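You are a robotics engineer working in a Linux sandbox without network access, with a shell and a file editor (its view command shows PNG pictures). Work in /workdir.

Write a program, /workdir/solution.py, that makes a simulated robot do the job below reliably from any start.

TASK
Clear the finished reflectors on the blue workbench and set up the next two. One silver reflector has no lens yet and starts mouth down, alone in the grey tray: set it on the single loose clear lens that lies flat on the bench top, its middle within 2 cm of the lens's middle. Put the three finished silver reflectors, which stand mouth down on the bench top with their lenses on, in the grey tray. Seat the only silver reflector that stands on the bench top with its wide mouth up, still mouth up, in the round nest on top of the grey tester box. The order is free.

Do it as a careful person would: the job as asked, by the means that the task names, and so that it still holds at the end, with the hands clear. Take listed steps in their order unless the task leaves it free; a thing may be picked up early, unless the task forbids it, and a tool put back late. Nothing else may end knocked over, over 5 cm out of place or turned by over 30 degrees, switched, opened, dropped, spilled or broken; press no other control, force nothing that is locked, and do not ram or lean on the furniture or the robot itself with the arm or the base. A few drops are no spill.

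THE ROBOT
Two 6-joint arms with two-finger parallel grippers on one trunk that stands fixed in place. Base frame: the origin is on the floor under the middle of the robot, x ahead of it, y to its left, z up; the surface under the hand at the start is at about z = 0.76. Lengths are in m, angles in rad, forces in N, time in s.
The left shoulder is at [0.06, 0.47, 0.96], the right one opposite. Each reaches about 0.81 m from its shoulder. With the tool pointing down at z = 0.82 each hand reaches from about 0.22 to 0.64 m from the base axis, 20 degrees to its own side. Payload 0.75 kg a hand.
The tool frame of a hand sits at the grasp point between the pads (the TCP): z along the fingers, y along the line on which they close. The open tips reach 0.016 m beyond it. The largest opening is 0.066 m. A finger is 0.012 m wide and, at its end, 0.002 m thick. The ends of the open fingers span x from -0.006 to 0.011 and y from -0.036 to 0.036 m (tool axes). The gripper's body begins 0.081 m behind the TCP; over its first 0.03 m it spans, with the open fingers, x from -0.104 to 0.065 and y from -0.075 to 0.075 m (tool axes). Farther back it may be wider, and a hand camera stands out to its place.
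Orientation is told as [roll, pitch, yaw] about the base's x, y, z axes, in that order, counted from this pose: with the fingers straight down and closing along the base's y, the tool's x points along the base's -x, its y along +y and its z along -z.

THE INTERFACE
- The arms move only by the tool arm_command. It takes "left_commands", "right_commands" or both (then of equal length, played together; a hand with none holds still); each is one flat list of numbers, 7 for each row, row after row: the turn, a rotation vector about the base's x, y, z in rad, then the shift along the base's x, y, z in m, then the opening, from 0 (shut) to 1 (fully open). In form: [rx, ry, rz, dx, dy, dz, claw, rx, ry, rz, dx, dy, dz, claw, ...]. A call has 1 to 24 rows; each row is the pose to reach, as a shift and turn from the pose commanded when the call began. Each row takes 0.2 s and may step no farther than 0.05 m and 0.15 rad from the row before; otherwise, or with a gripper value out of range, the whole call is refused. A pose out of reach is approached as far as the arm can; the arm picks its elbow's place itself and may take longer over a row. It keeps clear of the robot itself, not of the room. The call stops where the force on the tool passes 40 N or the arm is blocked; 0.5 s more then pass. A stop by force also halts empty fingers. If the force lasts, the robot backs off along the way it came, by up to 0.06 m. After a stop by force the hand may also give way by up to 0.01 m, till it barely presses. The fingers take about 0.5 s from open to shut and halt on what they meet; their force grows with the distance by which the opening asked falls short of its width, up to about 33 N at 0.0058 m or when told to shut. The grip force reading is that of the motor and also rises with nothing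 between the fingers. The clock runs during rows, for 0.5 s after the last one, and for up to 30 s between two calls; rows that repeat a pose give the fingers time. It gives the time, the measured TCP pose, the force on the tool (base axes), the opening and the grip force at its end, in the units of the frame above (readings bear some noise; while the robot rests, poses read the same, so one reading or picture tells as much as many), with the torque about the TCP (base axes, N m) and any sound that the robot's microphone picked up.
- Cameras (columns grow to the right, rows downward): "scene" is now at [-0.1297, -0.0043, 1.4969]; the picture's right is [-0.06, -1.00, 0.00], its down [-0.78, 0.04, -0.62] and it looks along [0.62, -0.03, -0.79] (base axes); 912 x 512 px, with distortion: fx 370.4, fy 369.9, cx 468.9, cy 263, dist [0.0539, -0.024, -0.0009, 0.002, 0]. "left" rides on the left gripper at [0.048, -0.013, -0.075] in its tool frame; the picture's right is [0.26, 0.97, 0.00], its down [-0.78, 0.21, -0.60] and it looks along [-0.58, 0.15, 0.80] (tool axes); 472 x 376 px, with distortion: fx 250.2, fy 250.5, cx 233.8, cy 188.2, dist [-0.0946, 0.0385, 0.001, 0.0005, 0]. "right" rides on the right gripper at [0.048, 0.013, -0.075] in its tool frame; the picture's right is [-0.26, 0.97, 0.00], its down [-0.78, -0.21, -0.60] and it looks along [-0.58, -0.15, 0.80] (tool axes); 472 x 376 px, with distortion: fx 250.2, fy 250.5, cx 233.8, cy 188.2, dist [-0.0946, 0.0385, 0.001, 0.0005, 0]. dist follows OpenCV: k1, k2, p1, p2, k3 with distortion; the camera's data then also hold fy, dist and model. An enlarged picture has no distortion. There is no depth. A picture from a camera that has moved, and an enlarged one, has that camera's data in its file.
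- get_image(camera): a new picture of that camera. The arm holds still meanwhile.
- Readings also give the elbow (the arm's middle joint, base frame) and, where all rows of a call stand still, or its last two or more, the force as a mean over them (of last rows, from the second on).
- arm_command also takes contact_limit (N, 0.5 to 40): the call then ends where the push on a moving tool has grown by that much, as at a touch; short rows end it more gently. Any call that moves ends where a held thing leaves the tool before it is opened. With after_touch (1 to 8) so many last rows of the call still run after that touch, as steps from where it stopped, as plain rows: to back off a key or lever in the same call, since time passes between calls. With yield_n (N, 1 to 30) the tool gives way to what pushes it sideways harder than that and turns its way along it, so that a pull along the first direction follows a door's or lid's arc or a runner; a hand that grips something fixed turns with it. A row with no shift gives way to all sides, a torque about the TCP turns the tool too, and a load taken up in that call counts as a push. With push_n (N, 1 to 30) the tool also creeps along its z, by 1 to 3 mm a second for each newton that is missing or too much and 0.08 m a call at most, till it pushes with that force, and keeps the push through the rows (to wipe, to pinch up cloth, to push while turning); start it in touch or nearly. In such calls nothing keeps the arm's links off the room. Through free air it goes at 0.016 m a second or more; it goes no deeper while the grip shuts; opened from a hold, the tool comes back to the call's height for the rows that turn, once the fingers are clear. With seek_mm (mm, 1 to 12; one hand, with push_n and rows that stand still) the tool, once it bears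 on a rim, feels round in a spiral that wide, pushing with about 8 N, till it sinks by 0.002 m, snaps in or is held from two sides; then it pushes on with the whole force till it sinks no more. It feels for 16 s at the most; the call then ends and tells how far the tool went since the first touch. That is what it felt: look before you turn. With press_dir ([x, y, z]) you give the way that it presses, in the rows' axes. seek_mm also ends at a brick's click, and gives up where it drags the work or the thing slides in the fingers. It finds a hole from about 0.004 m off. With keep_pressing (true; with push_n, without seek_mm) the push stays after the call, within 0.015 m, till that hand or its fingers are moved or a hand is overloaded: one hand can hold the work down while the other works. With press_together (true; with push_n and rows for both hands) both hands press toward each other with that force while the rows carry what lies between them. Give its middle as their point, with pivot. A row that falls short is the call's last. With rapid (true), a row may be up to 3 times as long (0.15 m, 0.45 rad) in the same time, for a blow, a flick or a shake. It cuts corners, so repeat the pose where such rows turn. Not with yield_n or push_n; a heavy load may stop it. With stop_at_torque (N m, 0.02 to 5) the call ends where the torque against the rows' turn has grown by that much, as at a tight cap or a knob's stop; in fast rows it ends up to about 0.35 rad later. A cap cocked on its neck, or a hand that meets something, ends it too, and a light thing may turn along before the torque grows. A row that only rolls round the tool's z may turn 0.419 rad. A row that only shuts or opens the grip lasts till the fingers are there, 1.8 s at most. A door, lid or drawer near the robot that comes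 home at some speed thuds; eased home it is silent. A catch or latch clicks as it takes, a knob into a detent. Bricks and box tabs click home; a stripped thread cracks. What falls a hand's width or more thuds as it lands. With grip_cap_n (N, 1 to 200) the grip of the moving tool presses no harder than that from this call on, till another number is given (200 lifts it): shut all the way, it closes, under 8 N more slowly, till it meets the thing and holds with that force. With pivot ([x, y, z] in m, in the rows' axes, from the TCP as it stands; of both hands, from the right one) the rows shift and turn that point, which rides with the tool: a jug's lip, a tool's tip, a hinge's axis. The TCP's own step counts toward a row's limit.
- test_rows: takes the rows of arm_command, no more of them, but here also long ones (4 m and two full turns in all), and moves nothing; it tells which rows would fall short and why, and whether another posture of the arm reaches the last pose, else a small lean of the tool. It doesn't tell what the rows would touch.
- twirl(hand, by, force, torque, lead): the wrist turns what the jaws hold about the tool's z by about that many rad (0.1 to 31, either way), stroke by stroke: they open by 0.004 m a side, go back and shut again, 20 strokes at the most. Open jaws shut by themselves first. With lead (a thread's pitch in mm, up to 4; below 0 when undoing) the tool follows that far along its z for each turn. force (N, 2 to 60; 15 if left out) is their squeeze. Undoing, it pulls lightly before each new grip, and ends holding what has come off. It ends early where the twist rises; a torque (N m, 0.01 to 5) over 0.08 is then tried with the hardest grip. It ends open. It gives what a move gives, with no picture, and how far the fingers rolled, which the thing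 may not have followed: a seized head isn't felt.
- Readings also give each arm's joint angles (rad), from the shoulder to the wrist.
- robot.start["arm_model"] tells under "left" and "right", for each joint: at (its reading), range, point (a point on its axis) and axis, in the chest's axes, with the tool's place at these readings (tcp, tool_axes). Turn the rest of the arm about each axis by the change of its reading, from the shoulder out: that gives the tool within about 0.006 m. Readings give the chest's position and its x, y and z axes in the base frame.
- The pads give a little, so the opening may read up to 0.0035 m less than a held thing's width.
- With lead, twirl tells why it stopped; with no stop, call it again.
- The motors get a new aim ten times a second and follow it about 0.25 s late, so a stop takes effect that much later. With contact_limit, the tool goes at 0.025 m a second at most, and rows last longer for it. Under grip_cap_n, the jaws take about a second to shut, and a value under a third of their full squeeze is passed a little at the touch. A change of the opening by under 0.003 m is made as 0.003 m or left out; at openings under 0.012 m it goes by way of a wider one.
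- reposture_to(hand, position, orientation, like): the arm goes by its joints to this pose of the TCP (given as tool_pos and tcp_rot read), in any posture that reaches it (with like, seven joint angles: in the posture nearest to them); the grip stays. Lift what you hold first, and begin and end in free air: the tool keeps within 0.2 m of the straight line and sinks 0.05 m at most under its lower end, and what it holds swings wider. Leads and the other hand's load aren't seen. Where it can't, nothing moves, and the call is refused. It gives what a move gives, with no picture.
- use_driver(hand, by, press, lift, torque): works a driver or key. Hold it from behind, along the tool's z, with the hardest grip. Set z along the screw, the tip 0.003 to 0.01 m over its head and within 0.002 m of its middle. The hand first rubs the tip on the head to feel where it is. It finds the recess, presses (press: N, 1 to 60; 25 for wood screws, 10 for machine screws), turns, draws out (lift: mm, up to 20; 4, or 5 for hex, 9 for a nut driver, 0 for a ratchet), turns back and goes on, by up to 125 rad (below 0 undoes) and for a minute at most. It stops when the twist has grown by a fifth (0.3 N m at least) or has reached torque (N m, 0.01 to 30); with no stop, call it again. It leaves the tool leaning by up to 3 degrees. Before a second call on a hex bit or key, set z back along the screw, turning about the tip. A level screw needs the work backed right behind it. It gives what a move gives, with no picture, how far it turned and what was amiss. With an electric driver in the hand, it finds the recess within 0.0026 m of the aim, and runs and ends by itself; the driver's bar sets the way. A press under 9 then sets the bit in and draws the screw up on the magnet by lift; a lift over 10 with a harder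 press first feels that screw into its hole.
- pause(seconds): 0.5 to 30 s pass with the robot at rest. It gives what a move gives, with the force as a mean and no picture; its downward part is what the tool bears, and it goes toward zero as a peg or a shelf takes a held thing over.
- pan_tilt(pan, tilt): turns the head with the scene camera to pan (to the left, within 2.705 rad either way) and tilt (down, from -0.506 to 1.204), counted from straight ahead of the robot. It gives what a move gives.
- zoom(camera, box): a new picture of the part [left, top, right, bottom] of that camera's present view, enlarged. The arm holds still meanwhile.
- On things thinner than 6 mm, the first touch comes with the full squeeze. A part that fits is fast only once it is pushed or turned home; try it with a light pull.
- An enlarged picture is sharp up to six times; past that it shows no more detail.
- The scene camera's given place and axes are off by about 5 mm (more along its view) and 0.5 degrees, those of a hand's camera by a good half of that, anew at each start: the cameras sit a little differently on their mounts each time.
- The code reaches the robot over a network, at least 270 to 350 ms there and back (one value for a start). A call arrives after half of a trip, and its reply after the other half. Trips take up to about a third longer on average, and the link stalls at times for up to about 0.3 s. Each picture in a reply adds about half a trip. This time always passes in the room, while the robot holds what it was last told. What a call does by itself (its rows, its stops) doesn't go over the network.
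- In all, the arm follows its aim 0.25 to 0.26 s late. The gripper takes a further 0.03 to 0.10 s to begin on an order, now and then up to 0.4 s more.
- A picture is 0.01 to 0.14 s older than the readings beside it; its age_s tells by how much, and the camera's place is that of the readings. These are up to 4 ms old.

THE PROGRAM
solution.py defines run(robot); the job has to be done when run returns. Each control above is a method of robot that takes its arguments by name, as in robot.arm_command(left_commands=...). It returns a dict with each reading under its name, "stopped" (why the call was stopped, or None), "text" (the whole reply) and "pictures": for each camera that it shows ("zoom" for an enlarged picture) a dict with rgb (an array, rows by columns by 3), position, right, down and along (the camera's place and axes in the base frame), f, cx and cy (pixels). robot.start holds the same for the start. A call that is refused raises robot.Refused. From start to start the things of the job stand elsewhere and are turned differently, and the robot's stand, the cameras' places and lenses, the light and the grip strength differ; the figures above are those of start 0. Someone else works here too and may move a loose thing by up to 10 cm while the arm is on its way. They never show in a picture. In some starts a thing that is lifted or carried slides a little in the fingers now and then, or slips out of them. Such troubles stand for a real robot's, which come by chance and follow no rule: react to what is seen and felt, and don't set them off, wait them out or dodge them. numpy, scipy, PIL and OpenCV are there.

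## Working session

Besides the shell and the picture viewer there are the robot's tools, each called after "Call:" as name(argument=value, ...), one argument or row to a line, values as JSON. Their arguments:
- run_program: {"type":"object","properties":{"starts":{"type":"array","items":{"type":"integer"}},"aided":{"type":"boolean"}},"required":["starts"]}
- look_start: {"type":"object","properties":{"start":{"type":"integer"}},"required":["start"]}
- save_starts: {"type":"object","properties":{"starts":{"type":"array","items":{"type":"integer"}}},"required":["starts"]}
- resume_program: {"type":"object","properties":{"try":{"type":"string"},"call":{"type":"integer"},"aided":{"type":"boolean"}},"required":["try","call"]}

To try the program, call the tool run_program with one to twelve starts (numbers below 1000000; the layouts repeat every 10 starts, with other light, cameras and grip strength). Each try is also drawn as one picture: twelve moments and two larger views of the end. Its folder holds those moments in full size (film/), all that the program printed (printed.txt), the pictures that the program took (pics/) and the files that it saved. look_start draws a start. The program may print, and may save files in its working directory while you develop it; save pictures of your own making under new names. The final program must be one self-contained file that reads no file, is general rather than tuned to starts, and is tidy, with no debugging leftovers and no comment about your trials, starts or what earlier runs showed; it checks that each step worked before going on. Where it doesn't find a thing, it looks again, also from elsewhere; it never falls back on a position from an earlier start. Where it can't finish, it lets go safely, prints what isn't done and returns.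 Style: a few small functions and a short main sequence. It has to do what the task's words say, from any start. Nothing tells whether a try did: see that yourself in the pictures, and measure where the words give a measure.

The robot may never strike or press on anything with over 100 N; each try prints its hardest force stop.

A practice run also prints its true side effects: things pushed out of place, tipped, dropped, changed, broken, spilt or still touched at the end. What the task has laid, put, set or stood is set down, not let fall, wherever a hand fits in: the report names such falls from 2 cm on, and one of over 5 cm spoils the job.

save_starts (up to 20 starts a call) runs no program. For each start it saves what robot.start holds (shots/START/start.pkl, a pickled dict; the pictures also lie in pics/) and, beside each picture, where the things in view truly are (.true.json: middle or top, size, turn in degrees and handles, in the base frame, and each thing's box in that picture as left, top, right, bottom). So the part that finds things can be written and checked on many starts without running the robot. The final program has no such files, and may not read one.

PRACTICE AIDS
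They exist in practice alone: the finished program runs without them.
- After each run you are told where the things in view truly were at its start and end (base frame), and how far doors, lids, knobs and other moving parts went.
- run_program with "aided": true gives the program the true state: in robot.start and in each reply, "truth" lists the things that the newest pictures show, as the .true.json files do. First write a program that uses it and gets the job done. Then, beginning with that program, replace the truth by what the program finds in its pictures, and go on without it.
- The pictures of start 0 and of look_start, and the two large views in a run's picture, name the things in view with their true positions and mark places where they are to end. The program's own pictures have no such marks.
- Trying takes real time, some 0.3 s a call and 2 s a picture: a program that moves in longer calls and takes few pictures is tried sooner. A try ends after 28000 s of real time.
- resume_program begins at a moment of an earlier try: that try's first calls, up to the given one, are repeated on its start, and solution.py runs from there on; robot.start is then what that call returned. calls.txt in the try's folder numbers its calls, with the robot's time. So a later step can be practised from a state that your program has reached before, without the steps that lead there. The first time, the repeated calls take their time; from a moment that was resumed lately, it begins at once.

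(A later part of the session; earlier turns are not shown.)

```bash
cd /workdir && wc -l main.py main_v4.py dbg.py && cat main.py
```

```text
  675 main.py
  577 main_v4.py
   57 dbg.py
 1309 total
"""Clears the finished reflectors into the tray and sets up the next two.

The head camera finds the things by their round edges. A hand camera then measures each reflector
against the fingers, which pinch its wall, because a grip round the cone squeezes it out.
After every move the head looks at the bench again, and whatever is not in its place is moved anew.
"""
from collections import namedtuple
from contextlib import contextmanager, suppress

import cv2
import numpy as np
from scipy.ndimage import maximum_filter
from scipy.optimize import linear_sum_assignment
from scipy.spatial.transform import Rotation as Rot

# The robot; places are those of the left arm, and the right one mirrors them.
UP = np.array([0.0, 0.0, 1.0])
FINGERS_DOWN = np.diag([-1.0, 1.0, -1.0])
SIDE = {"left": 1, "right": -1}
SHOULDER = np.array([0.06, 0.47, 0.96])
PARK = np.array([0.27, 0.40, 1.06])
LOOKOUT = np.array([0.33, 0.2, 1.05])
WRIST_TO_TCP, WRIST_REACH, OPENING = 0.2, 0.594, 0.066
FINGER_TIP = np.array([0.0038, 0.0, 0.0153])
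FINGER_CORNERS = np.array([[14.5, 12.8, -12], [9, 0, 15.3], [-1.3, 0, 15.3], [-5.5, 0, -12]]) / 1000

# The things. A ring is (radius, height over the thing's top, arc in view in degrees, samples).
BENCH, REFLECTOR_HEIGHT, LENS_HEIGHT = 0.76, 0.047, 0.003
TRAY_HALF, TRAY_HEIGHT, TRAY_FLOOR = np.array([0.094, 0.139]), 0.03, 0.004
NEST_HEIGHT, NEST_DEPTH = 0.057, 0.012
NECK_RINGS = [(0.015, 0, 360, 24), (0.0132, 0, 360, 40), (0.017, -0.0032, 200, 12),
              (0.0375, -0.045, 200, 36), (0.0353, -0.045, 170, 24)]
MOUTH_RINGS = [(0.0375, 0, 360, 48), (0.035, 0, 360, 48), (0.0132, -0.047, 360, 16)]
NEST_RINGS = [(0.0242, 0, 360, 36), (0.0312, 0, 360, 36), (0.0066, -0.0112, 360, 16), (0.0106, -0.0112, 360, 16)]
LENS_RINGS = [(0.0375, 0, 360, 48), (0.035, 0, 360, 48)]
SILHOUETTE = [(0.018, 0.001, 360, 16), (0.039, -0.046, 360, 32)]

# How a wall is pinched: its place ahead of the axis, its slope, the jaws' gap on the way in, how deep
# the tips go, and how far they shift ahead meanwhile to keep the inner finger's back off the near edge.
Pinch = namedtuple("Pinch", "rings wall slope gap depth drift")
BY_NECK = Pinch(NECK_RINGS, 0.0125, np.radians(31), 0.013, 0.010, 0.18)
BY_MOUTH = Pinch(MOUTH_RINGS, -0.0353, np.radians(23.5), 0.022, 0.019, 0.0)

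Thing = namedtuple("Thing", "top axis")
Tray = namedtuple("Tray", "middle axes")
TRIES = 5


class Trouble(Exception):
    """A step did not work."""


# ---------------------------------------------------------------- geometry

def unit(v):
    return v / np.linalg.norm(v)


def apart(a, b):
    """Level distance between places."""
    return np.linalg.norm((np.asarray(a) - b)[..., :2], axis=-1)


def bearing(v):
    return np.arctan2(v[1], v[0])


def at_height(place, z):
    return np.array([place[0], place[1], z])


def yawed(angle):
    return Rot.from_euler("z", angle).as_matrix()


def tipped(axis, source=UP):
    """The shortest turn that takes source to axis."""
    return Rot.align_vectors([axis], [source])[0].as_matrix()


def leaning(heading, lean):
    """The turn that leans fingers which point straight down toward the heading."""
    return Rot.from_euler("ZY", [heading, -lean]).as_matrix()


def upright(thing):
    return thing.axis[2] > 0.99


# ---------------------------------------------------------------- fitting outlines to pictures

def project(pic, points):
    d = np.asarray(points) - pic["position"]
    depth = np.maximum(d @ pic["along"], 1e-3)
    x, y = d @ pic["right"] / depth, d @ pic["down"] / depth
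    return np.stack([pic["cx"] + pic["f"] * x, pic["cy"] + pic["f"] * y], -1).astype(np.float32)


def onto_height(pic, place, z):
    """Where the camera's ray through the place has that height."""
    ray = place - pic["position"]
    return pic["position"] + ray * (z - pic["position"][2]) / ray[2]


def zoom_on(robot, camera, view, points, margin):
    """An enlarged picture of these points of the camera's present view, with a margin (an angle) round them."""
    size, uv = np.array(view["rgb"].shape[1::-1]), project(view, np.atleast_2d(points))
    half = size * min(0.499, ((np.ptp(uv, axis=0) / 2 + margin * view["f"]) / size).max())
    middle = np.clip((uv.min(0) + uv.max(0)) / 2, half, size - half)
    box = np.r_[middle - half, middle + half].astype(int).tolist()
    return robot.zoom(camera=camera, box=box)["pictures"]["zoom"]


def ring_outline(rings, toward):
    """Points and tangents of the rings' arcs that face that way."""
    points, tangents = [], []
    for radius, height, arc, n in rings:
        a = bearing(toward) + np.radians(arc) * ((np.arange(n) + 0.5) / n - 0.5)
        points.append(np.c_[radius * np.cos(a), radius * np.sin(a), np.full(n, height)])
        tangents.append(np.c_[-np.sin(a), np.cos(a), np.zeros(n)])
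    return np.vstack(points), np.vstack(tangents)


def line_outline(chains, n):
    """Points and tangents along chains of corners."""
    lines = [(a, b) for chain in chains for a, b in zip(chain, chain[1:])]
    return (np.vstack([np.linspace(a, b, n + 2)[1:-1] for a, b in lines]),
            np.vstack([np.tile(unit(b - a), (n, 1)) for a, b in lines]))


def with_edges(pic, known=()):
    """Adds the picture's edges, but for those of known reflectors; at twice their angle, so either contrast counts."""
    grey = cv2.GaussianBlur(np.sqrt(pic["rgb"].astype(np.float32).mean(2) + 4), (0, 0), 1.0)
    gx, gy = cv2.Sobel(grey, cv2.CV_32F, 1, 0), cv2.Sobel(grey, cv2.CV_32F, 0, 1)
    edges = np.dstack([gx * gx - gy * gy, 2 * gx * gy]) / ((np.hypot(gx, gy) + 0.3) ** 1.6)[..., None]
    for top, axis in known:
        rim = project(pic, top + ring_outline(SILHOUETTE, UP)[0] @ tipped(axis).T)
        cv2.fillConvexPoly(edges, cv2.convexHull(rim.round().astype(np.int32)), (0, 0))
    return dict(pic, edges=edges)


def edge_match(pic, edges, points, tangents):
    """How well the edges run along each of the points."""
    uv = project(pic, points)
    tx, ty = np.moveaxis(project(pic, points + 1e-3 * tangents) - uv, -1, 0)
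    e = cv2.remap(edges, uv[..., 0], uv[..., 1], cv2.INTER_LINEAR)
    return (e[..., 0] * (ty * ty - tx * tx) - 2 * e[..., 1] * tx * ty) / (tx * tx + ty * ty + 1e-9)


def fit_outline(pic, outline, place, turn, spread, wobble):
    """Searches round a guessed pose. Gives place, turn and the share of the outline that lies on edges."""
    rng = np.random.default_rng(0)
    ray = unit(place - pic["position"])
    across = unit(np.cross(ray, UP))
    basis = np.array([across, np.cross(ray, across), ray])
    pixel = np.linalg.norm(place - pic["position"]) / pic["f"]
    prior = np.r_[spread, wobble] + 1e-9
    tries = rng.standard_normal((4000, 6)) * prior * [1, 1, 0.6, 0.6, 0.6, 0.6]
    for step in 0.0022 * 0.72 ** np.arange(11):
        places, turns = place + tries[:, :3] @ basis, Rot.from_rotvec(tries[:, 3:]).as_matrix() @ turn
        points, tangents = (part @ turns.transpose(0, 2, 1) for part in outline)
        soft = cv2.GaussianBlur(pic["edges"], (0, 0), max(0.7, 0.8 * step / pixel))
        match = edge_match(pic, soft, points + places[:, None], tangents)
        best = np.argsort(-match.mean(1) * (1 - 0.01 * ((tries / prior) ** 2).sum(1)))[:40]
        noise = rng.standard_normal((800, 6)) * step * np.r_[0.7, 0.7, max(2, 250 * prior[2]), 250 * prior[3:]]
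        tries = np.vstack([tries[best], np.repeat(tries[best], 20, 0) + noise])
    return places[best[:8]].mean(0), turns[best[0]], np.clip(match[best[0]] / 0.8, 0, 1).mean()


def fit_rings(pic, rings, guess, spread, tilt):
    """The thing with these rings near the guess, and the share of them that is seen."""
    turn = tipped(guess.axis)
    outline = ring_outline(rings, (pic["position"] - guess.top) @ turn)
    top, turn, share = fit_outline(pic, outline, guess.top, turn, spread, [tilt, tilt, tilt * (not upright(guess))])
    return Thing(top, turn[:, 2]), share


def scan_outline(pic, outline, turn, height, step, count):
    """The places over the bench where the turned outline matches best, as (match, place)."""
    xs, ys = np.arange(0.24, 0.8, step), np.arange(-0.5, 0.5, step)
    grid = np.stack(np.meshgrid(xs, ys, [height], indexing="ij"), -1)[:, :, 0]
    points, tangents = (part[::2] @ turn.T for part in outline)
    pixel = (pic["position"][2] - height) / -pic["along"][2] / pic["f"]
    soft = cv2.GaussianBlur(pic["edges"], (0, 0), 0.45 * step / pixel)
    match = np.array([edge_match(pic, soft, row[:, None] + points, tangents).mean(1) for row in grid])
    peaks = match == maximum_filter(match, int(0.04 / step))
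    return sorted(zip(match[peaks], grid[peaks]), key=lambda peak: -peak[0])[:count]


# ---------------------------------------------------------------- finding the things

def disc(pic, thing, radius):
    """The colours over the thing's top, by angle and radius."""
    r, a = np.meshgrid(np.linspace(0.1, 1, 24) * radius, np.linspace(0, 2 * np.pi, 72))
    uv = project(pic, thing.top + np.stack([r * np.cos(a), r * np.sin(a), 0 * a], -1) @ tipped(thing.axis).T)
    return cv2.remap(pic["rgb"], uv[..., 0], uv[..., 1], cv2.INTER_LINEAR) + 1.0


def blueness(colours, percentile):
    return np.percentile(np.log((colours[..., 1] + colours[..., 2]) / 2 / colours[..., 0]), percentile)


def find_level(pic, rings, height, least):
    """The level things with these rings whose tops are at that height, the clearest first."""
    for _, place in scan_outline(pic, ring_outline(rings, -pic["along"]), np.eye(3), height, 0.003, 10):
        thing, share = fit_rings(pic, rings, Thing(place, UP), [0.002] * 3, 0.005)
        if share > least:
            yield Thing(onto_height(pic, thing.top, height), UP)


def find_tilted(pic, rings, tilts, least):
    """The things with these rings that lean or lie at about one of these angles, the clearest first."""
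    fits = []
    for tilt in np.radians(tilts):
        for heading in np.linspace(0, 2 * np.pi, 1 + round(18 * np.sin(tilt)), endpoint=False):
            axis = leaning(heading, tilt)[:, 2]
            outline = ring_outline(rings, -pic["along"] @ tipped(axis))
            fits += [fit_rings(pic, rings, Thing(place, axis), [0.003, 0.003, 0.025], 0.15)
                     for _, place in scan_outline(pic, outline, tipped(axis), BENCH + 0.055, 0.004, 3)]
    return [thing for thing, share in sorted(fits, key=lambda fit: -fit[1]) if share > least]


def has_neck(pic, thing):
    return fit_rings(pic, NECK_RINGS[:2], thing, [0.0005] * 3, 0)[1] > 0.8


def has_facets(pic, thing):
    return np.median(abs(np.diff(np.log(disc(pic, thing, 0.03).mean(2)), axis=0))) > 0.06


def find_necks(pic):
    """The four reflectors that are mouth down."""
    necks = []
    for finder in (lambda rest: find_level(rest, NECK_RINGS, BENCH + 0.05, 0.65),
                   lambda rest: find_tilted(rest, NECK_RINGS, (0, 20), 0.6)):
        for thing in finder(with_edges(pic, necks)):
            if has_neck(pic, thing) and all(apart(thing.top, neck.top) > 0.04 for neck in necks):
                necks.append(thing)
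            if len(necks) == 4:
                return necks
    return None


def find_mouth(pic, height):
    """The reflector that stands mouth up with its top at that height, told from the lenses by its facets."""
    return next((thing for thing in find_level(pic, MOUTH_RINGS, height, 0.5) if has_facets(pic, thing)), None)


def find_fallen_mouth(pic):
    return next((thing for thing in find_tilted(pic, MOUTH_RINGS, (0, 30, 64), 0.6) if has_facets(pic, thing)), None)


def find_lens(pic, necks, last=None):
    """The clear lens that shows the blue bench through it, also where a reflector covers half of it."""
    bench = blueness(cv2.blur(pic["rgb"], (5, 5)) + 1.0, 80)
    for lens in find_level(with_edges(pic, necks), LENS_RINGS, BENCH + LENS_HEIGHT, 0.7 if last is None else 0.3):
        if blueness(disc(pic, lens, 0.033), 75) > bench - 0.23 and (last is None or apart(lens.top, last.top) < 0.12):
            return lens
    return None


def find_nest(pic):
    """The ring with the yellow lamp in it."""
    for nest in find_level(pic, NEST_RINGS, BENCH + NEST_HEIGHT, 0.55):
        red, _, blue = disc(pic, Thing(nest.top - NEST_DEPTH * UP, UP), 0.004).mean((0, 1))
        if red > 2 * blue:
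            return nest
    return None


def find_tray(pic):
    """The tray, by its rim and the feet of its long walls."""
    rim = np.c_[TRAY_HALF * [[1, 1], [1, -1], [-1, -1], [-1, 1], [1, 1]], np.zeros(5)]
    foot = 0.98 * rim - (TRAY_HEIGHT - 0.002) * UP
    outline, height = line_outline([rim, foot[:2], foot[2:4]], 24), BENCH + TRAY_HEIGHT
    guesses = [(*scan_outline(pic, outline, turn, height, 0.008, 1)[0], turn)
               for turn in map(yawed, np.radians(np.arange(-90, 90, 6)))]
    _, place, turn = max(guesses, key=lambda guess: guess[0])
    place, turn, share = fit_outline(pic, outline, place, turn, [0.008] * 3, [0, 0, 0.04])
    return Tray(onto_height(pic, place, height), turn) if share > 0.6 else None


# ---------------------------------------------------------------- a hand

class Hand:
    def __init__(self, robot, side):
        self.robot, self.side, self.grip = robot, side, 1.0
        self.mirror = np.array([1, SIDE[side], 1])
        self.shoulder = SHOULDER * self.mirror
        self.rolled = FINGERS_DOWN @ yawed(SIDE[side] * np.pi / 2)
        self.read(robot.start)
        self.aim = self.rot
        self.view = robot.start["pictures"][side]
        self.mount = np.array([self.view["position"] - self.pos, *self.axes(self.view)]) @ self.rot
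        self.mount_error = np.zeros(3)
        self.sightings = []

    @staticmethod
    def axes(pic):
        return np.array([pic["right"], pic["down"], pic["along"]])

    def read(self, reply):
        self.pos = np.array(reply[self.side + "_tool_pos"])
        self.rot = Rot.from_euler("xyz", reply[self.side + "_tcp_rot"]).as_matrix() @ FINGERS_DOWN
        self.width = reply[self.side + "_width"]

    def step(self, shift, turn=np.zeros(3), hold=0, **options):
        """Shifts and turns the commanded pose. Gives the reason if the arm was stopped."""
        n = int(np.ceil(max(1, np.linalg.norm(shift) / 0.03, np.linalg.norm(turn) / 0.12)))
        shares = np.minimum(np.arange(1, n + hold + 1) / n, 1)[:24]
        rows = [[*(turn * share), *(shift * share), self.grip] for share in shares]
        reply = self.robot.arm_command(**{self.side + "_commands": np.ravel(rows).tolist()}, **options)
        self.read(reply)
        return reply["stopped"]

    def move(self, pos, rot=None, within=0.02, tries=5):
        """Goes to a pose; each further try adds what the soft joints have left over."""
        self.aim = self.aim if rot is None else rot
        for _ in range(tries):
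            if self.step(pos - self.pos, Rot.from_matrix(self.aim @ self.rot.T).as_rotvec()):
                raise Trouble(f"the {self.side} arm has met something")
< truncated lines 327-353 >
....mirror, self.rolled)

    def picture(self, points, margin):
        offset, right, down, along = self.mount @ self.rot.T
        view = dict(self.view, position=self.pos + offset, right=right, down=down, along=along)
        pic = zoom_on(self.robot, self.side, view, points, margin)
        self.rot = Rot.from_matrix(self.axes(pic).T @ self.mount[1:]).as_matrix()
        self.pos = pic["position"] - self.rot @ self.mount[0]
        return with_edges(dict(pic, position=pic["position"] - self.rot @ self.mount_error))

    def calibrate(self):
        """Measures where the camera really sits, from the open fingers seen against several backgrounds."""
        errors = []
        for lean in (0.3, 0.6, 0.9):
            self.move(LOOKOUT * self.mirror, leaning(0, lean) @ FINGERS_DOWN)
            finger = FINGER_CORNERS + [0, self.width / 2, 0]
            pic = self.picture(self.pos + self.rot @ FINGER_TIP, 0.45)
            outline = line_outline([finger, finger * [1, -1, 1]], 14)
            place, _, share = fit_outline(pic, outline, self.pos, self.rot, [0.004] * 3, [0, 0, 0])
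            if share > 0.6:
                errors.append((place - self.pos) @ self.rot)
        self.mount_error = np.median(errors or [self.mount_error], 0)

    def measure(self, rings, guess, spread, tilt, least):
        """The thing near the guess, as the hand's camera sees it."""
        pic = self.picture(guess.top + ring_outline(rings, UP)[0] @ tipped(guess.axis).T, 0.03 + 12 * spread)
        thing, share = fit_rings(pic, rings, guess, [spread, spread, min(spread, 0.008)], tilt)
        if share < least:
            raise Trouble(f"the {self.side} hand does not see the thing where it should be")
        return thing

    def own_frame(self, thing):
        """A thing seen by the head, in terms of this arm's readings, going by the nearest one that both have seen."""
        if not self.sightings:
            return thing
        by_head, by_hand = min(reversed(self.sightings), key=lambda pair: apart(pair[0].top, thing.top))
        return Thing(thing.top + by_hand.top - by_head.top, tipped(by_hand.axis) @ thing.axis)


def views(hand, y):
    """Pictures of the bench round that y: the head's, again with the head turned, then the hand's from above."""
    for pan in (0.0, 0.15, -0.15):
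        hand.robot.pan_tilt(pan=pan, tilt=0.9)
        view = hand.robot.get_image(camera="scene")["pictures"]["scene"]
        yield with_edges(zoom_on(hand.robot, "scene", view, [0.47, y + 0.6 * pan, BENCH], 0.231))
    for x in (0.33, 0.45):
        hand.grip = 1.0
        hand.move(np.array([x, y, 0.99]), leaning(0, 0.5) @ FINGERS_DOWN)
        pic = hand.picture(at_height(hand.pos, BENCH), 1)
        hand.park()
        middle = at_height(pic["position"], BENCH)
        yield dict(pic, position=pic["position"] + middle - hand.own_frame(Thing(middle, UP)).top)


def search(hand, y, what, finder):
    for pic in views(hand, y):
        found = finder(pic)
        if found is not None:
            return found
    raise Trouble(f"cannot find {what}")


# ---------------------------------------------------------------- picking up and setting down

def pinch_pose(hand, pinch, thing, heading, depth):
    """The tool's pose with the finger tips that deep astride the reflector's wall."""
    lean = tipped(thing.axis) @ leaning(heading, pinch.slope)
    edge = thing.top + tipped(thing.axis) @ yawed(heading) @ [pinch.wall, 0, 0]
    tips = edge + lean @ [pinch.drift * max(depth, 0), 0, -depth]
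    rot = lean @ hand.rolled
    if rot[:, 1] @ unit(at_height(thing.top, 0)) * SIDE[hand.side] < 0:
        rot = rot @ yawed(np.pi)
    return tips - rot @ FINGER_TIP, rot


def usual_heading(hand, pinch, place):
    """As far as the reach allows, the wrist keeps toward the trunk: bent, and off the things at the bench's ends."""
    thing = Thing(at_height(place, BENCH + 0.07), UP)
    for heading in np.linspace(bearing(place), bearing(place - hand.shoulder), 9):
        if hand.overreach(*pinch_pose(hand, pinch, thing, heading, 0)) < -0.1:
            break
    return heading


def choose_grasp(hand, pinch, thing):
    """The pinch and heading nearest to the usual ones that the arm reaches with the hand well above the bench."""
    usual = usual_heading(hand, pinch, thing.top)
    for extra in np.radians([0, 4, 8, 12]):
        steeper = pinch._replace(slope=pinch.slope + extra)
        for swing in np.radians(sorted(range(-180, 180, 10), key=abs)):
            pos, rot = pinch_pose(hand, steeper, thing, usual + swing, pinch.depth)
            if rot[2, 2] < -0.7 and hand.overreach(pos, rot) < 0:
                return steeper, usual + swing
    raise Trouble("the reflector is out of reach")


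def inspect(hand, pinch, rings, seen, rise=0.0):
    """Measures from close by what the head has seen, and notes how the two differ."""
    guess = hand.own_frame(seen)
    pinch, heading = choose_grasp(hand, pinch, guess)
    pos, rot = pinch_pose(hand, pinch, Thing(guess.top + rise * UP, guess.axis), heading, -0.06)
    hand.grip = 0.8
    hand.move(at_height(pos - 0.06 * rot[:, 2], max(pos[2] + 0.05, 0.94)), rot)
    hand.move(pos)
    thing = hand.measure(rings, guess, 0.014, 0.07, 0.6)
    if seen.axis is UP:
        if hand.sightings and apart(thing.top, guess.top) > 0.018:
            hand.sightings.clear()
            raise Trouble("something has been moved")
        hand.sightings.append((seen, thing))
    return thing


def pick(hand, pinch, seen):
    """Pinches and lifts the reflector that the head has seen. Gives it in the tool's frame."""
    thing = inspect(hand, pinch, pinch.rings, seen)
    pinch, heading = choose_grasp(hand, pinch, thing)
    hand.grip = pinch.gap / OPENING
    for depth, within in ((-0.024, 0.007), (-0.01, 0.004)):
        hand.move(*pinch_pose(hand, pinch, thing, heading, depth), within=within)
        thing = hand.measure(pinch.rings, thing, 0.004, 0.02, 0.5)
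    for depth in (0.0, pinch.depth):
        hand.creep(pinch_pose(hand, pinch, thing, heading, depth)[0], 0.005)
    hand.jaws(0)
    held = Thing((thing.top - hand.pos) @ hand.rot, thing.axis @ hand.rot)
    hand.creep(hand.pos + 0.014 * UP, within=0.004)
    return check_hold(hand, pinch, held)


def check_hold(hand, pinch, held):
    """Measures anew how the reflector sits in the fingers."""
    if not hand.holds():
        raise Trouble("the fingers are empty")
    thing = hand.measure(pinch.rings, Thing(hand.pos + hand.rot @ held.top, hand.rot @ held.axis), 0.005, 0.08, 0.42)
    return Thing((thing.top - hand.pos) @ hand.rot, thing.axis @ hand.rot)


def holding_pose(hand, pinch, held, bottom):
    """The tool's pose that stands the held reflector there, tipped a little where the reach needs it."""
    top, axis = hand.own_frame(Thing(bottom + REFLECTOR_HEIGHT * UP, UP))
    righted = tipped(UP, hand.aim @ held.axis) @ hand.aim
    now = bearing(righted[:, 2])
    heading = now + np.clip(bearing(yawed(usual_heading(hand, pinch, bottom) - now)[:, 0]), -1.5, 1.5)
    for extra in np.radians(np.arange(13)):
        rot = tipped(axis) @ leaning(heading, extra) @ yawed(-now) @ righted
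        if hand.overreach(top - rot @ held.top, rot) < -0.002:
            return top - rot @ held.top, rot
    raise Trouble("the place is out of reach")


def way_round(start, goal, obstacles):
    """The point to pass on the shortest way that keeps clear of the obstacles, or None if there is none."""
    middle = (start + goal) / 2
    vias = middle + np.mgrid[-0.1:0.101:0.02, -0.1:0.101:0.02, 0:1].reshape(3, -1).T
    for via in sorted(vias, key=lambda p: apart(p, start) + apart(p, goal) + 0.1 * apart(p, middle)):
        way = np.vstack([np.linspace(start, via, 20), np.linspace(via, goal, 20)])
        inward = abs(via[1]) <= max(abs(start[1]), abs(goal[1]))
        if inward and all(apart(way, obstacle.top).min() > 0.072 for obstacle in obstacles):
            return via
    return None


def carry(hand, pinch, held, start, goal, height, obstacles):
    """Carries the reflector over the goal with its bottom at that height, or over the obstacles if it must."""
    via = way_round(start, goal, obstacles)
    if via is None:
        via, height = (start + goal) / 2, max(height, BENCH + 0.066)
    lifted = holding_pose(hand, pinch, held, at_height(start, height))
    hand.creep(at_height(hand.pos, max(lifted[0][2], hand.pos[2])), 0.012, 0.004)
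    if not upright(Thing(start, hand.rot @ held.axis)):
        hand.move(*lifted)
    for place, within in ((via, 0.02), (goal, 0.005)):
        if not hand.holds():
            raise Trouble("the fingers are empty")
        hand.move(*holding_pose(hand, pinch, held, at_height(place, height)), within=within)
    return check_hold(hand, pinch, held)


def lower(hand, place, travel):
    """Goes down over the place till the held thing bears, which shows as the hand stays behind its command."""
    start = hand.pos[2]
    for asked in np.arange(0.003, travel, 0.003):
        if hand.step(at_height(0.7 * (place - hand.pos), -0.003)) or asked - (start - hand.pos[2]) > 0.005:
            return True
        if not hand.holds():
            break
    return False


def set_down(hand, pinch, held, goal):
    """Stands the held reflector with its bottom at the goal."""
    pos, rot = holding_pose(hand, pinch, held, goal)
    hand.move(at_height(pos, hand.pos[2]), rot, within=0.003)
    hand.creep(pos + 0.011 * UP, within=0.003)
    if not lower(hand, pos, 0.035):
        raise Trouble("the reflector does not come to bear")


def let_go(hand, pinch):
    """Eases off, opens just enough and rises straight out, since a slanting way would drag the reflector along."""
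    hand.step(0.008 * UP)
    hand.jaws(0.7 * pinch.gap)
    way_out = unit(UP - 0.4 * hand.aim[:, 2])
    hand.creep(hand.pos + 0.005 * way_out, within=0.0025)
    hand.grip = pinch.gap / OPENING
    hand.creep(hand.pos + 1.2 * pinch.depth * way_out, 0.006, 0.004)
    hand.move(hand.pos + 0.04 * way_out)


@contextmanager
def attempt(hand, pinch):
    """However the steps within end, the hand lets go of what it holds on firm ground, and parks."""
    try:
        yield
    except (Trouble, hand.robot.Refused) as trouble:
        print(f"A step failed: {trouble}.")
        if hand.holds():
            hand.step(-0.03 * UP, contact_limit=18)
            lower(hand, hand.pos, 0.12)
    with suppress(Trouble):
        let_go(hand, pinch)
    hand.park()


def transfer(hand, pinch, seen, goal, height, obstacles=()):
    held = pick(hand, pinch, seen)
    held = carry(hand, pinch, held, seen.top, goal, height, obstacles)
    set_down(hand, pinch, held, goal)


# ---------------------------------------------------------------- the job

def in_tray(tray, reflector):
    return upright(reflector) and (abs((reflector.top - tray.middle) @ tray.axes)[:2] < TRAY_HALF - 0.025).all()


def on_lens(reflector, lens):
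    return upright(reflector) and apart(reflector.top, lens.top) < 0.012


def tray_spot(hand, tray, others, count):
    """Packs that many more reflectors as near to the arm as they fit; gives the farthest of their spots."""
    grid = np.mgrid[-1:1:19j, -1:1:37j, 0:1].reshape(3, -1).T * np.r_[TRAY_HALF - 0.051, 0]
    spots = at_height(tray.middle, BENCH + TRAY_FLOOR) + grid @ tray.axes.T
    for other in others:
        spots = spots[apart(spots, other.top) > 0.082]
    if not len(spots):
        raise Trouble("the tray has no room")
    while count and len(spots):
        spot = spots[np.argmin(apart(spots, hand.shoulder))]
        spots, count = spots[apart(spots, spot) > 0.084], count - 1
    return spot


def survey(hand, expected, lens):
    """The tray, the mouth-down reflectors with the bare one first, and the lens, last seen if it is covered."""
    def finder(pic):
        tray, necks = find_tray(pic), find_necks(pic)
        seen = necks and (find_lens(pic, necks, lens) or lens)
        return (tray, necks, seen) if tray and seen else None

    tray, necks, lens = search(hand, 0.14, "the tray, the lens and four mouth-down reflectors", finder)
    tops = np.array([neck.top for neck in necks])
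    if expected is None:
        order = np.argsort(apart(tops, tray.middle))
    else:
        order = linear_sum_assignment(np.sqrt(apart(np.array(expected)[:, None], tops)))[1]
    return tray, [necks[i] for i in order], lens


def clear_bench(hand):
    """Sets the bare reflector on the lens and the finished ones in the tray."""
    expected, lens, tries = None, None, [TRIES] * 4
    while True:
        tray, necks, lens = survey(hand, expected, lens)
        expected = [neck.top for neck in necks]
        waiting = sorted((i for i in (1, 2, 3) if not in_tray(tray, necks[i])),
                         key=lambda i: apart(necks[i].top, tray.middle))
        wrong = ([] if on_lens(necks[0], lens) else [0]) + waiting
        i = next((i for i in wrong if tries[i]), None)
        if i is None:
            break
        tries[i], others = tries[i] - 1, necks[:i] + necks[i + 1:]
        with attempt(hand, BY_NECK):
            goal = tray_spot(hand, tray, others, len(waiting)) if i else lens.top
            if i == 0 and apart(necks[0].top, lens.top) > 0.08:
                inspect(hand, BY_NECK, LENS_RINGS, lens, 0.02)
                hand.move(hand.pos + 0.04 * UP)
            transfer(hand, BY_NECK, necks[i], goal, BENCH + 0.043, others)
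            expected[i] = goal
    if wrong:
        raise Trouble(f"{len(wrong)} of them could not be put in place")


def seat_in_nest(hand):
    """Seats the mouth-up reflector in the tester's nest."""
    def finder(pic):
        seated = find_mouth(pic, floor[2] + REFLECTOR_HEIGHT)
        if seated and apart(seated.top, nest.top) < 0.008:
            return seated
        return find_mouth(pic, BENCH + REFLECTOR_HEIGHT) or find_fallen_mouth(pic)

    nest = search(hand, -0.24, "the tester's nest", find_nest)
    floor = nest.top - NEST_DEPTH * UP
    for tries_left in range(TRIES, -1, -1):
        reflector = search(hand, -0.24, "the mouth-up reflector", finder)
        if upright(reflector) and apart(reflector.top, nest.top) < 0.008:
            return
        if tries_left:
            with attempt(hand, BY_MOUTH):
                if not hand.sightings:
                    inspect(hand, BY_MOUTH, NEST_RINGS, nest)
                    hand.move(hand.pos + 0.04 * UP)
                transfer(hand, BY_MOUTH, reflector, floor, nest.top[2] + 0.012)
    raise Trouble("it does not sit in the nest")


def run(robot):
    left, right = Hand(robot, "left"), Hand(robot, "right")
    for hand in (left, right):
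        hand.calibrate()
        hand.park()
    for what, job, hand in (("the mouth-up reflector in the nest", seat_in_nest, right),
                            ("the reflectors on the lens and in the tray", clear_bench, left)):
        try:
            job(hand)
        except (Trouble, robot.Refused) as trouble:
            print(f"Not done: {what} ({trouble}).")
```

```bash
cd /workdir && cat dbg.py && cat sm.sh && cat st.py && cat lv.py && cat show.py && cat t6.py && ls runs
```

```text
# ======== DEV HOOKS
import pickle, sys, traceback
LOG, TXT = [], []
def _mm(v): return ' '.join('%.1f' % x for x in np.asarray(v, float).ravel() * 1e3)
def _say(*a): TXT.append(' '.join(str(x) for x in a))
_print = print
def print(*a):
    _print(*a); _say('!!', *a)
_fit = fit_outline
def fit_outline(pic, outline, place, turn, spread, wobble):
    r = _fit(pic, outline, place, turn, spread, wobble)
    if pic['rgb'].shape[1] < 600:
        LOG.append(dict(pic=pic, pts=r[0] + outline[0] @ r[1].T, score=r[2], guess=place, turn=turn, spread=spread, wobble=wobble, n=len(outline[0])))
        _say('   fit#%d' % (len(LOG) - 1), 'share %.2f' % r[2], 'd', _mm(r[0] - place), 'axis', np.round(np.degrees(r[1][:2, 2]), 1))
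    return r
def _wrap(obj, name, show):
    f = getattr(obj, name) if not isinstance(obj, dict) else obj[name]
    def g(*a, **k):
        r = f(*a, **k); _say(name, show(r, *a, **k)); return r
    obj.__setitem__(name, g) if isinstance(obj, dict) else setattr(obj, name, g)
_G = globals(); _N = [0]; SCENES = []
def _held(r, hand, pinch, *a, **k):
    T = tipped(r[1], -np.array([0, 0, 1.])); e = r[0] + T @ np.array([0, pinch.wall * SIDE[hand.side], 0]) - FINGER_TIP
    return 'edge %s axis %s w %.1f' % (_mm(e), np.round(np.degrees([np.arctan2(r[1][0], -r[1][2]), np.arctan2(r[1][1] * SIDE[hand.side], -r[1][2]) - pinch.slope]), 1), hand.width * 1e3)
_wrap(_G, 'check_hold', _held)
_wrap(Hand, 'calibrate', lambda r, h: _mm(h.mount_error))
_wrap(_G, 'lower', lambda r, h, *a: '%s call %d at %s f %s' % (r, _N[0], _mm(h.pos), h.force))
_wrap(_G, 'inspect', lambda r, h, pinch, rings, place, *a: 'at %s offset %s' % (_mm(place), _mm(r[0] - place)))
_wrap(Hand, 'creep', lambda r, h, pos, *a, **k: 'call %d at %s err %s w %.1f f %s' % (_N[0], _mm(h.pos), _mm(pos - h.pos), h.width * 1e3, h.force))
_wrap(Hand, 'jaws', lambda r, h, w: 'call %d at %s w %.1f f %s' % (_N[0], _mm(h.pos), h.width * 1e3, h.force))
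_wrap(_G, 'survey', lambda r, pic: None if r is None else 'tray %s yaw %.1f necks %s lens %s' % (_mm(r[0][0][:2]), np.degrees(bearing(r[0][1][:, 0])), [_mm(n[:2]) for n in r[1]], None if r[2] is None else _mm(r[2][:2])))
_wrap(_G, 'find_mouth', lambda r, pic, h: '%.3f %s' % (h, None if r is None else _mm(r)))
_wrap(_G, 'transfer', lambda r, hand, pinch, place, goal, *a, **k: 'call %d %s -> %s' % (_N[0], _mm(place), _mm(goal)))
_wrap(Head, 'picture', lambda r, *a: (SCENES.append(r), 'scene#%d call %d' % (len(SCENES) - 1, _N[0]))[1])
_read = Hand.read
def _rd(self, reply):
    _read(self, reply); self.force = reply[self.side + '_ft_force']
    extra = [l for l in reply['text'].split('\n') if not l.startswith(('stops so far', 't:', 'left_', 'right_', 'chest', 'head', 'left joints', 'right joints'))]
    if extra: _say('   TEXT call', _N[0], extra)
    STEPS.append((_N[0], self.side, reply['t'], self.pos, self.width, self.force, reply[self.side + '_joint angles'], self.rot, _CMD[0], reply[self.side + '_ft_torque']))
_CMD = [None]; STEPS = []; Hand.read = _rd
class _Count:
    def __init__(s, r): s._r = r
    def __getattr__(s, k):
        v = getattr(s._r, k)
        if k in ('start', 'Refused'): return v
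        def g(*a, **kw):
            _CMD[0] = next((kw[c][-7:] for c in ('left_commands', 'right_commands') if c in kw), None)
            _N[0] += 1; return v(*a, **kw)
        return g
_run = run
def run(robot):
    try: _run(_Count(robot))
    finally:
        open('dbg.txt', 'w').write('\n'.join(TXT) + '\n'); pickle.dump(LOG, open('log.pkl', 'wb')); pickle.dump((SCENES, STEPS), open('scenes.pkl', 'wb'))
#!/bin/bash
# short summary of a run's dbg.txt
for d in "$@"; do echo "== $d"; grep -E "survey|transfer|!!|inspect|TEXT|lower|find_mouth" $d/dbg.txt | cut -c1-170; done
import pickle,sys,numpy as np
SC,ST=pickle.load(open(sys.argv[1]+'/scenes.pkl','rb'))
a,b=int(sys.argv[2]),int(sys.argv[3])
for r in ST:
    if a<=r[0]<=b: print(r[0],r[1][0],np.round(r[3]*1e3,1),'w%.1f'%(r[4]*1e3),'f',r[5],'cmd',np.round(np.array(r[8][:6])*1e3).astype(int) if r[8] else None,np.round(np.array(r[6])[[0,1,3,4,5,6]]*1e3).astype(int) if len(sys.argv)>4 else '')
import sys,pickle,cv2,numpy as np
from core import project
from show import tile,save
def overlay(e,size=None):
    im=np.clip((e['pic']['rgb']/255.)**.75*255,0,255).astype(np.uint8)
    for u,v in project(e['pic'],e['pts']):
        if abs(u)<5000 and abs(v)<5000: cv2.circle(im,(int(round(u)),int(round(v))),1,(255,0,0),-1)
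    return im
if __name__=='__main__':
    L=pickle.load(open(sys.argv[1]+'/log.pkl','rb')); ims=[]
    for i in eval(sys.argv[2]):
        im=overlay(L[i]); cv2.putText(im,f"{i} {L[i]['score']:.2f}",(5,20),0,.7,(255,255,0),2); ims.append(im if im.shape[1]<500 else cv2.resize(im,(667,376),interpolation=cv2.INTER_AREA)[:,97:569])
    save(tile(ims,int(sys.argv[3]) if len(sys.argv)>3 else 3))
import pickle,cv2,numpy as np,sys
from lib0 import *
def circ(c,r,z,n=90):
    a=np.linspace(0,2*np.pi,n,endpoint=False); return np.stack([c[0]+r*np.cos(a),c[1]+r*np.sin(a),np.full(n,z)],-1)
def dots(im,uv,col):
    for u,v in uv:
        if 0<=u<im.shape[1]-1 and 0<=v<im.shape[0]-1: im[int(round(v)),int(round(u))]=col
def tile(ims,cols):
    h=max(i.shape[0] for i in ims); w=max(i.shape[1] for i in ims); rows=-(-len(ims)//cols)
    o=np.zeros((h*rows,w*cols,3),np.uint8)
    for k,i in enumerate(ims): o[(k//cols)*h:(k//cols)*h+i.shape[0],(k%cols)*w:(k%cols)*w+i.shape[1]]=i
    return o
def save(im,f='v/a.png'): cv2.imwrite(f,np.ascontiguousarray(im[...,::-1]))
def things(e):
    T=e['truth']; return (T['things'] if isinstance(T,dict) else T) or []
import pickle,time,numpy as np, main as M
R=lambda p: None if p is None else np.round(p[0][:2],3)
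for s in range(0,10):
    log=pickle.load(open(f'runs/004_start{s}/log.pkl','rb')); t=time.time()
    pic=M.with_edges(log['zl']['pic']); tr=M.find_tray(pic); n=M.find_necks(pic); l=M.find_lens(pic,n); t1=time.time()-t
    pic=M.with_edges(log['zr']['pic'])
    print(s,round(t1,1),R(tr),[x.axis is M.UP for x in n],R(l),R(M.find_mouth(pic,.807)),R(M.find_nest(pic)))
002_start0
003_start0
004_start0
004_start1
004_start2
004_start3
004_start4
004_start5
004_start6
004_start7
004_start8
004_start9
005_start0
006_start0
007_start0
008_start0
008_start1
009_start0
009_start2
009_start3
009_start4
010_start5
010_start6
010_start7
010_start8
010_start9
011_start1039
011_start112
011_start2454
011_start30016
011_start47
011_start583
```

```bash
cd /workdir && sed -n 320,360p main.py
```

```text
            if self.step(pos - self.pos, Rot.from_matrix(self.aim @ self.rot.T).as_rotvec()):
                raise Trouble(f"the {self.side} arm has met something")
            if np.linalg.norm(pos - self.pos) < within:
                return
        if np.linalg.norm(pos - self.pos) > within + 0.012:
            raise Trouble(f"the {self.side} arm does not get to its place")

    def creep(self, pos, stride=0.007, within=0.0015):
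        """Keeps to a straight line by short, corrected steps."""
        n = int(np.ceil(np.linalg.norm(pos - self.pos) / stride))
        for point in np.linspace(self.pos, pos, n + 1)[1:-1]:
            self.move(point, within=0.05, tries=1)
        self.move(pos, within=within, tries=3)

    def jaws(self, width):
        self.grip = width / OPENING
        self.step(np.zeros(3), hold=2, grip_cap_n=20)

    def holds(self):
        return self.grip == 0 and self.width > 0.0011

    def overreach(self, pos, rot):
        return np.linalg.norm(pos - WRIST_TO_TCP * rot[:, 2] - self.shoulder) - WRIST_REACH

    def park(self):
        """Draws back along the fingers, then goes out of the head camera's view."""
        with suppress(Trouble):
            self.move(self.pos + max(0, 0.98 - self.pos[2]) * self.aim[:, 2] / self.aim[2, 2])
        self.move(PARK * self.mirror, self.rolled)

    def picture(self, points, margin):
        offset, right, down, along = self.mount @ self.rot.T
        view = dict(self.view, position=self.pos + offset, right=right, down=down, along=along)
        pic = zoom_on(self.robot, self.side, view, points, margin)
        self.rot = Rot.from_matrix(self.axes(pic).T @ self.mount[1:]).as_matrix()
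        self.pos = pic["position"] - self.rot @ self.mount[0]
        return with_edges(dict(pic, position=pic["position"] - self.rot @ self.mount_error))

    def calibrate(self):
        """Measures where the camera really sits, from the open fingers seen against several backgrounds."""
        errors = []
```

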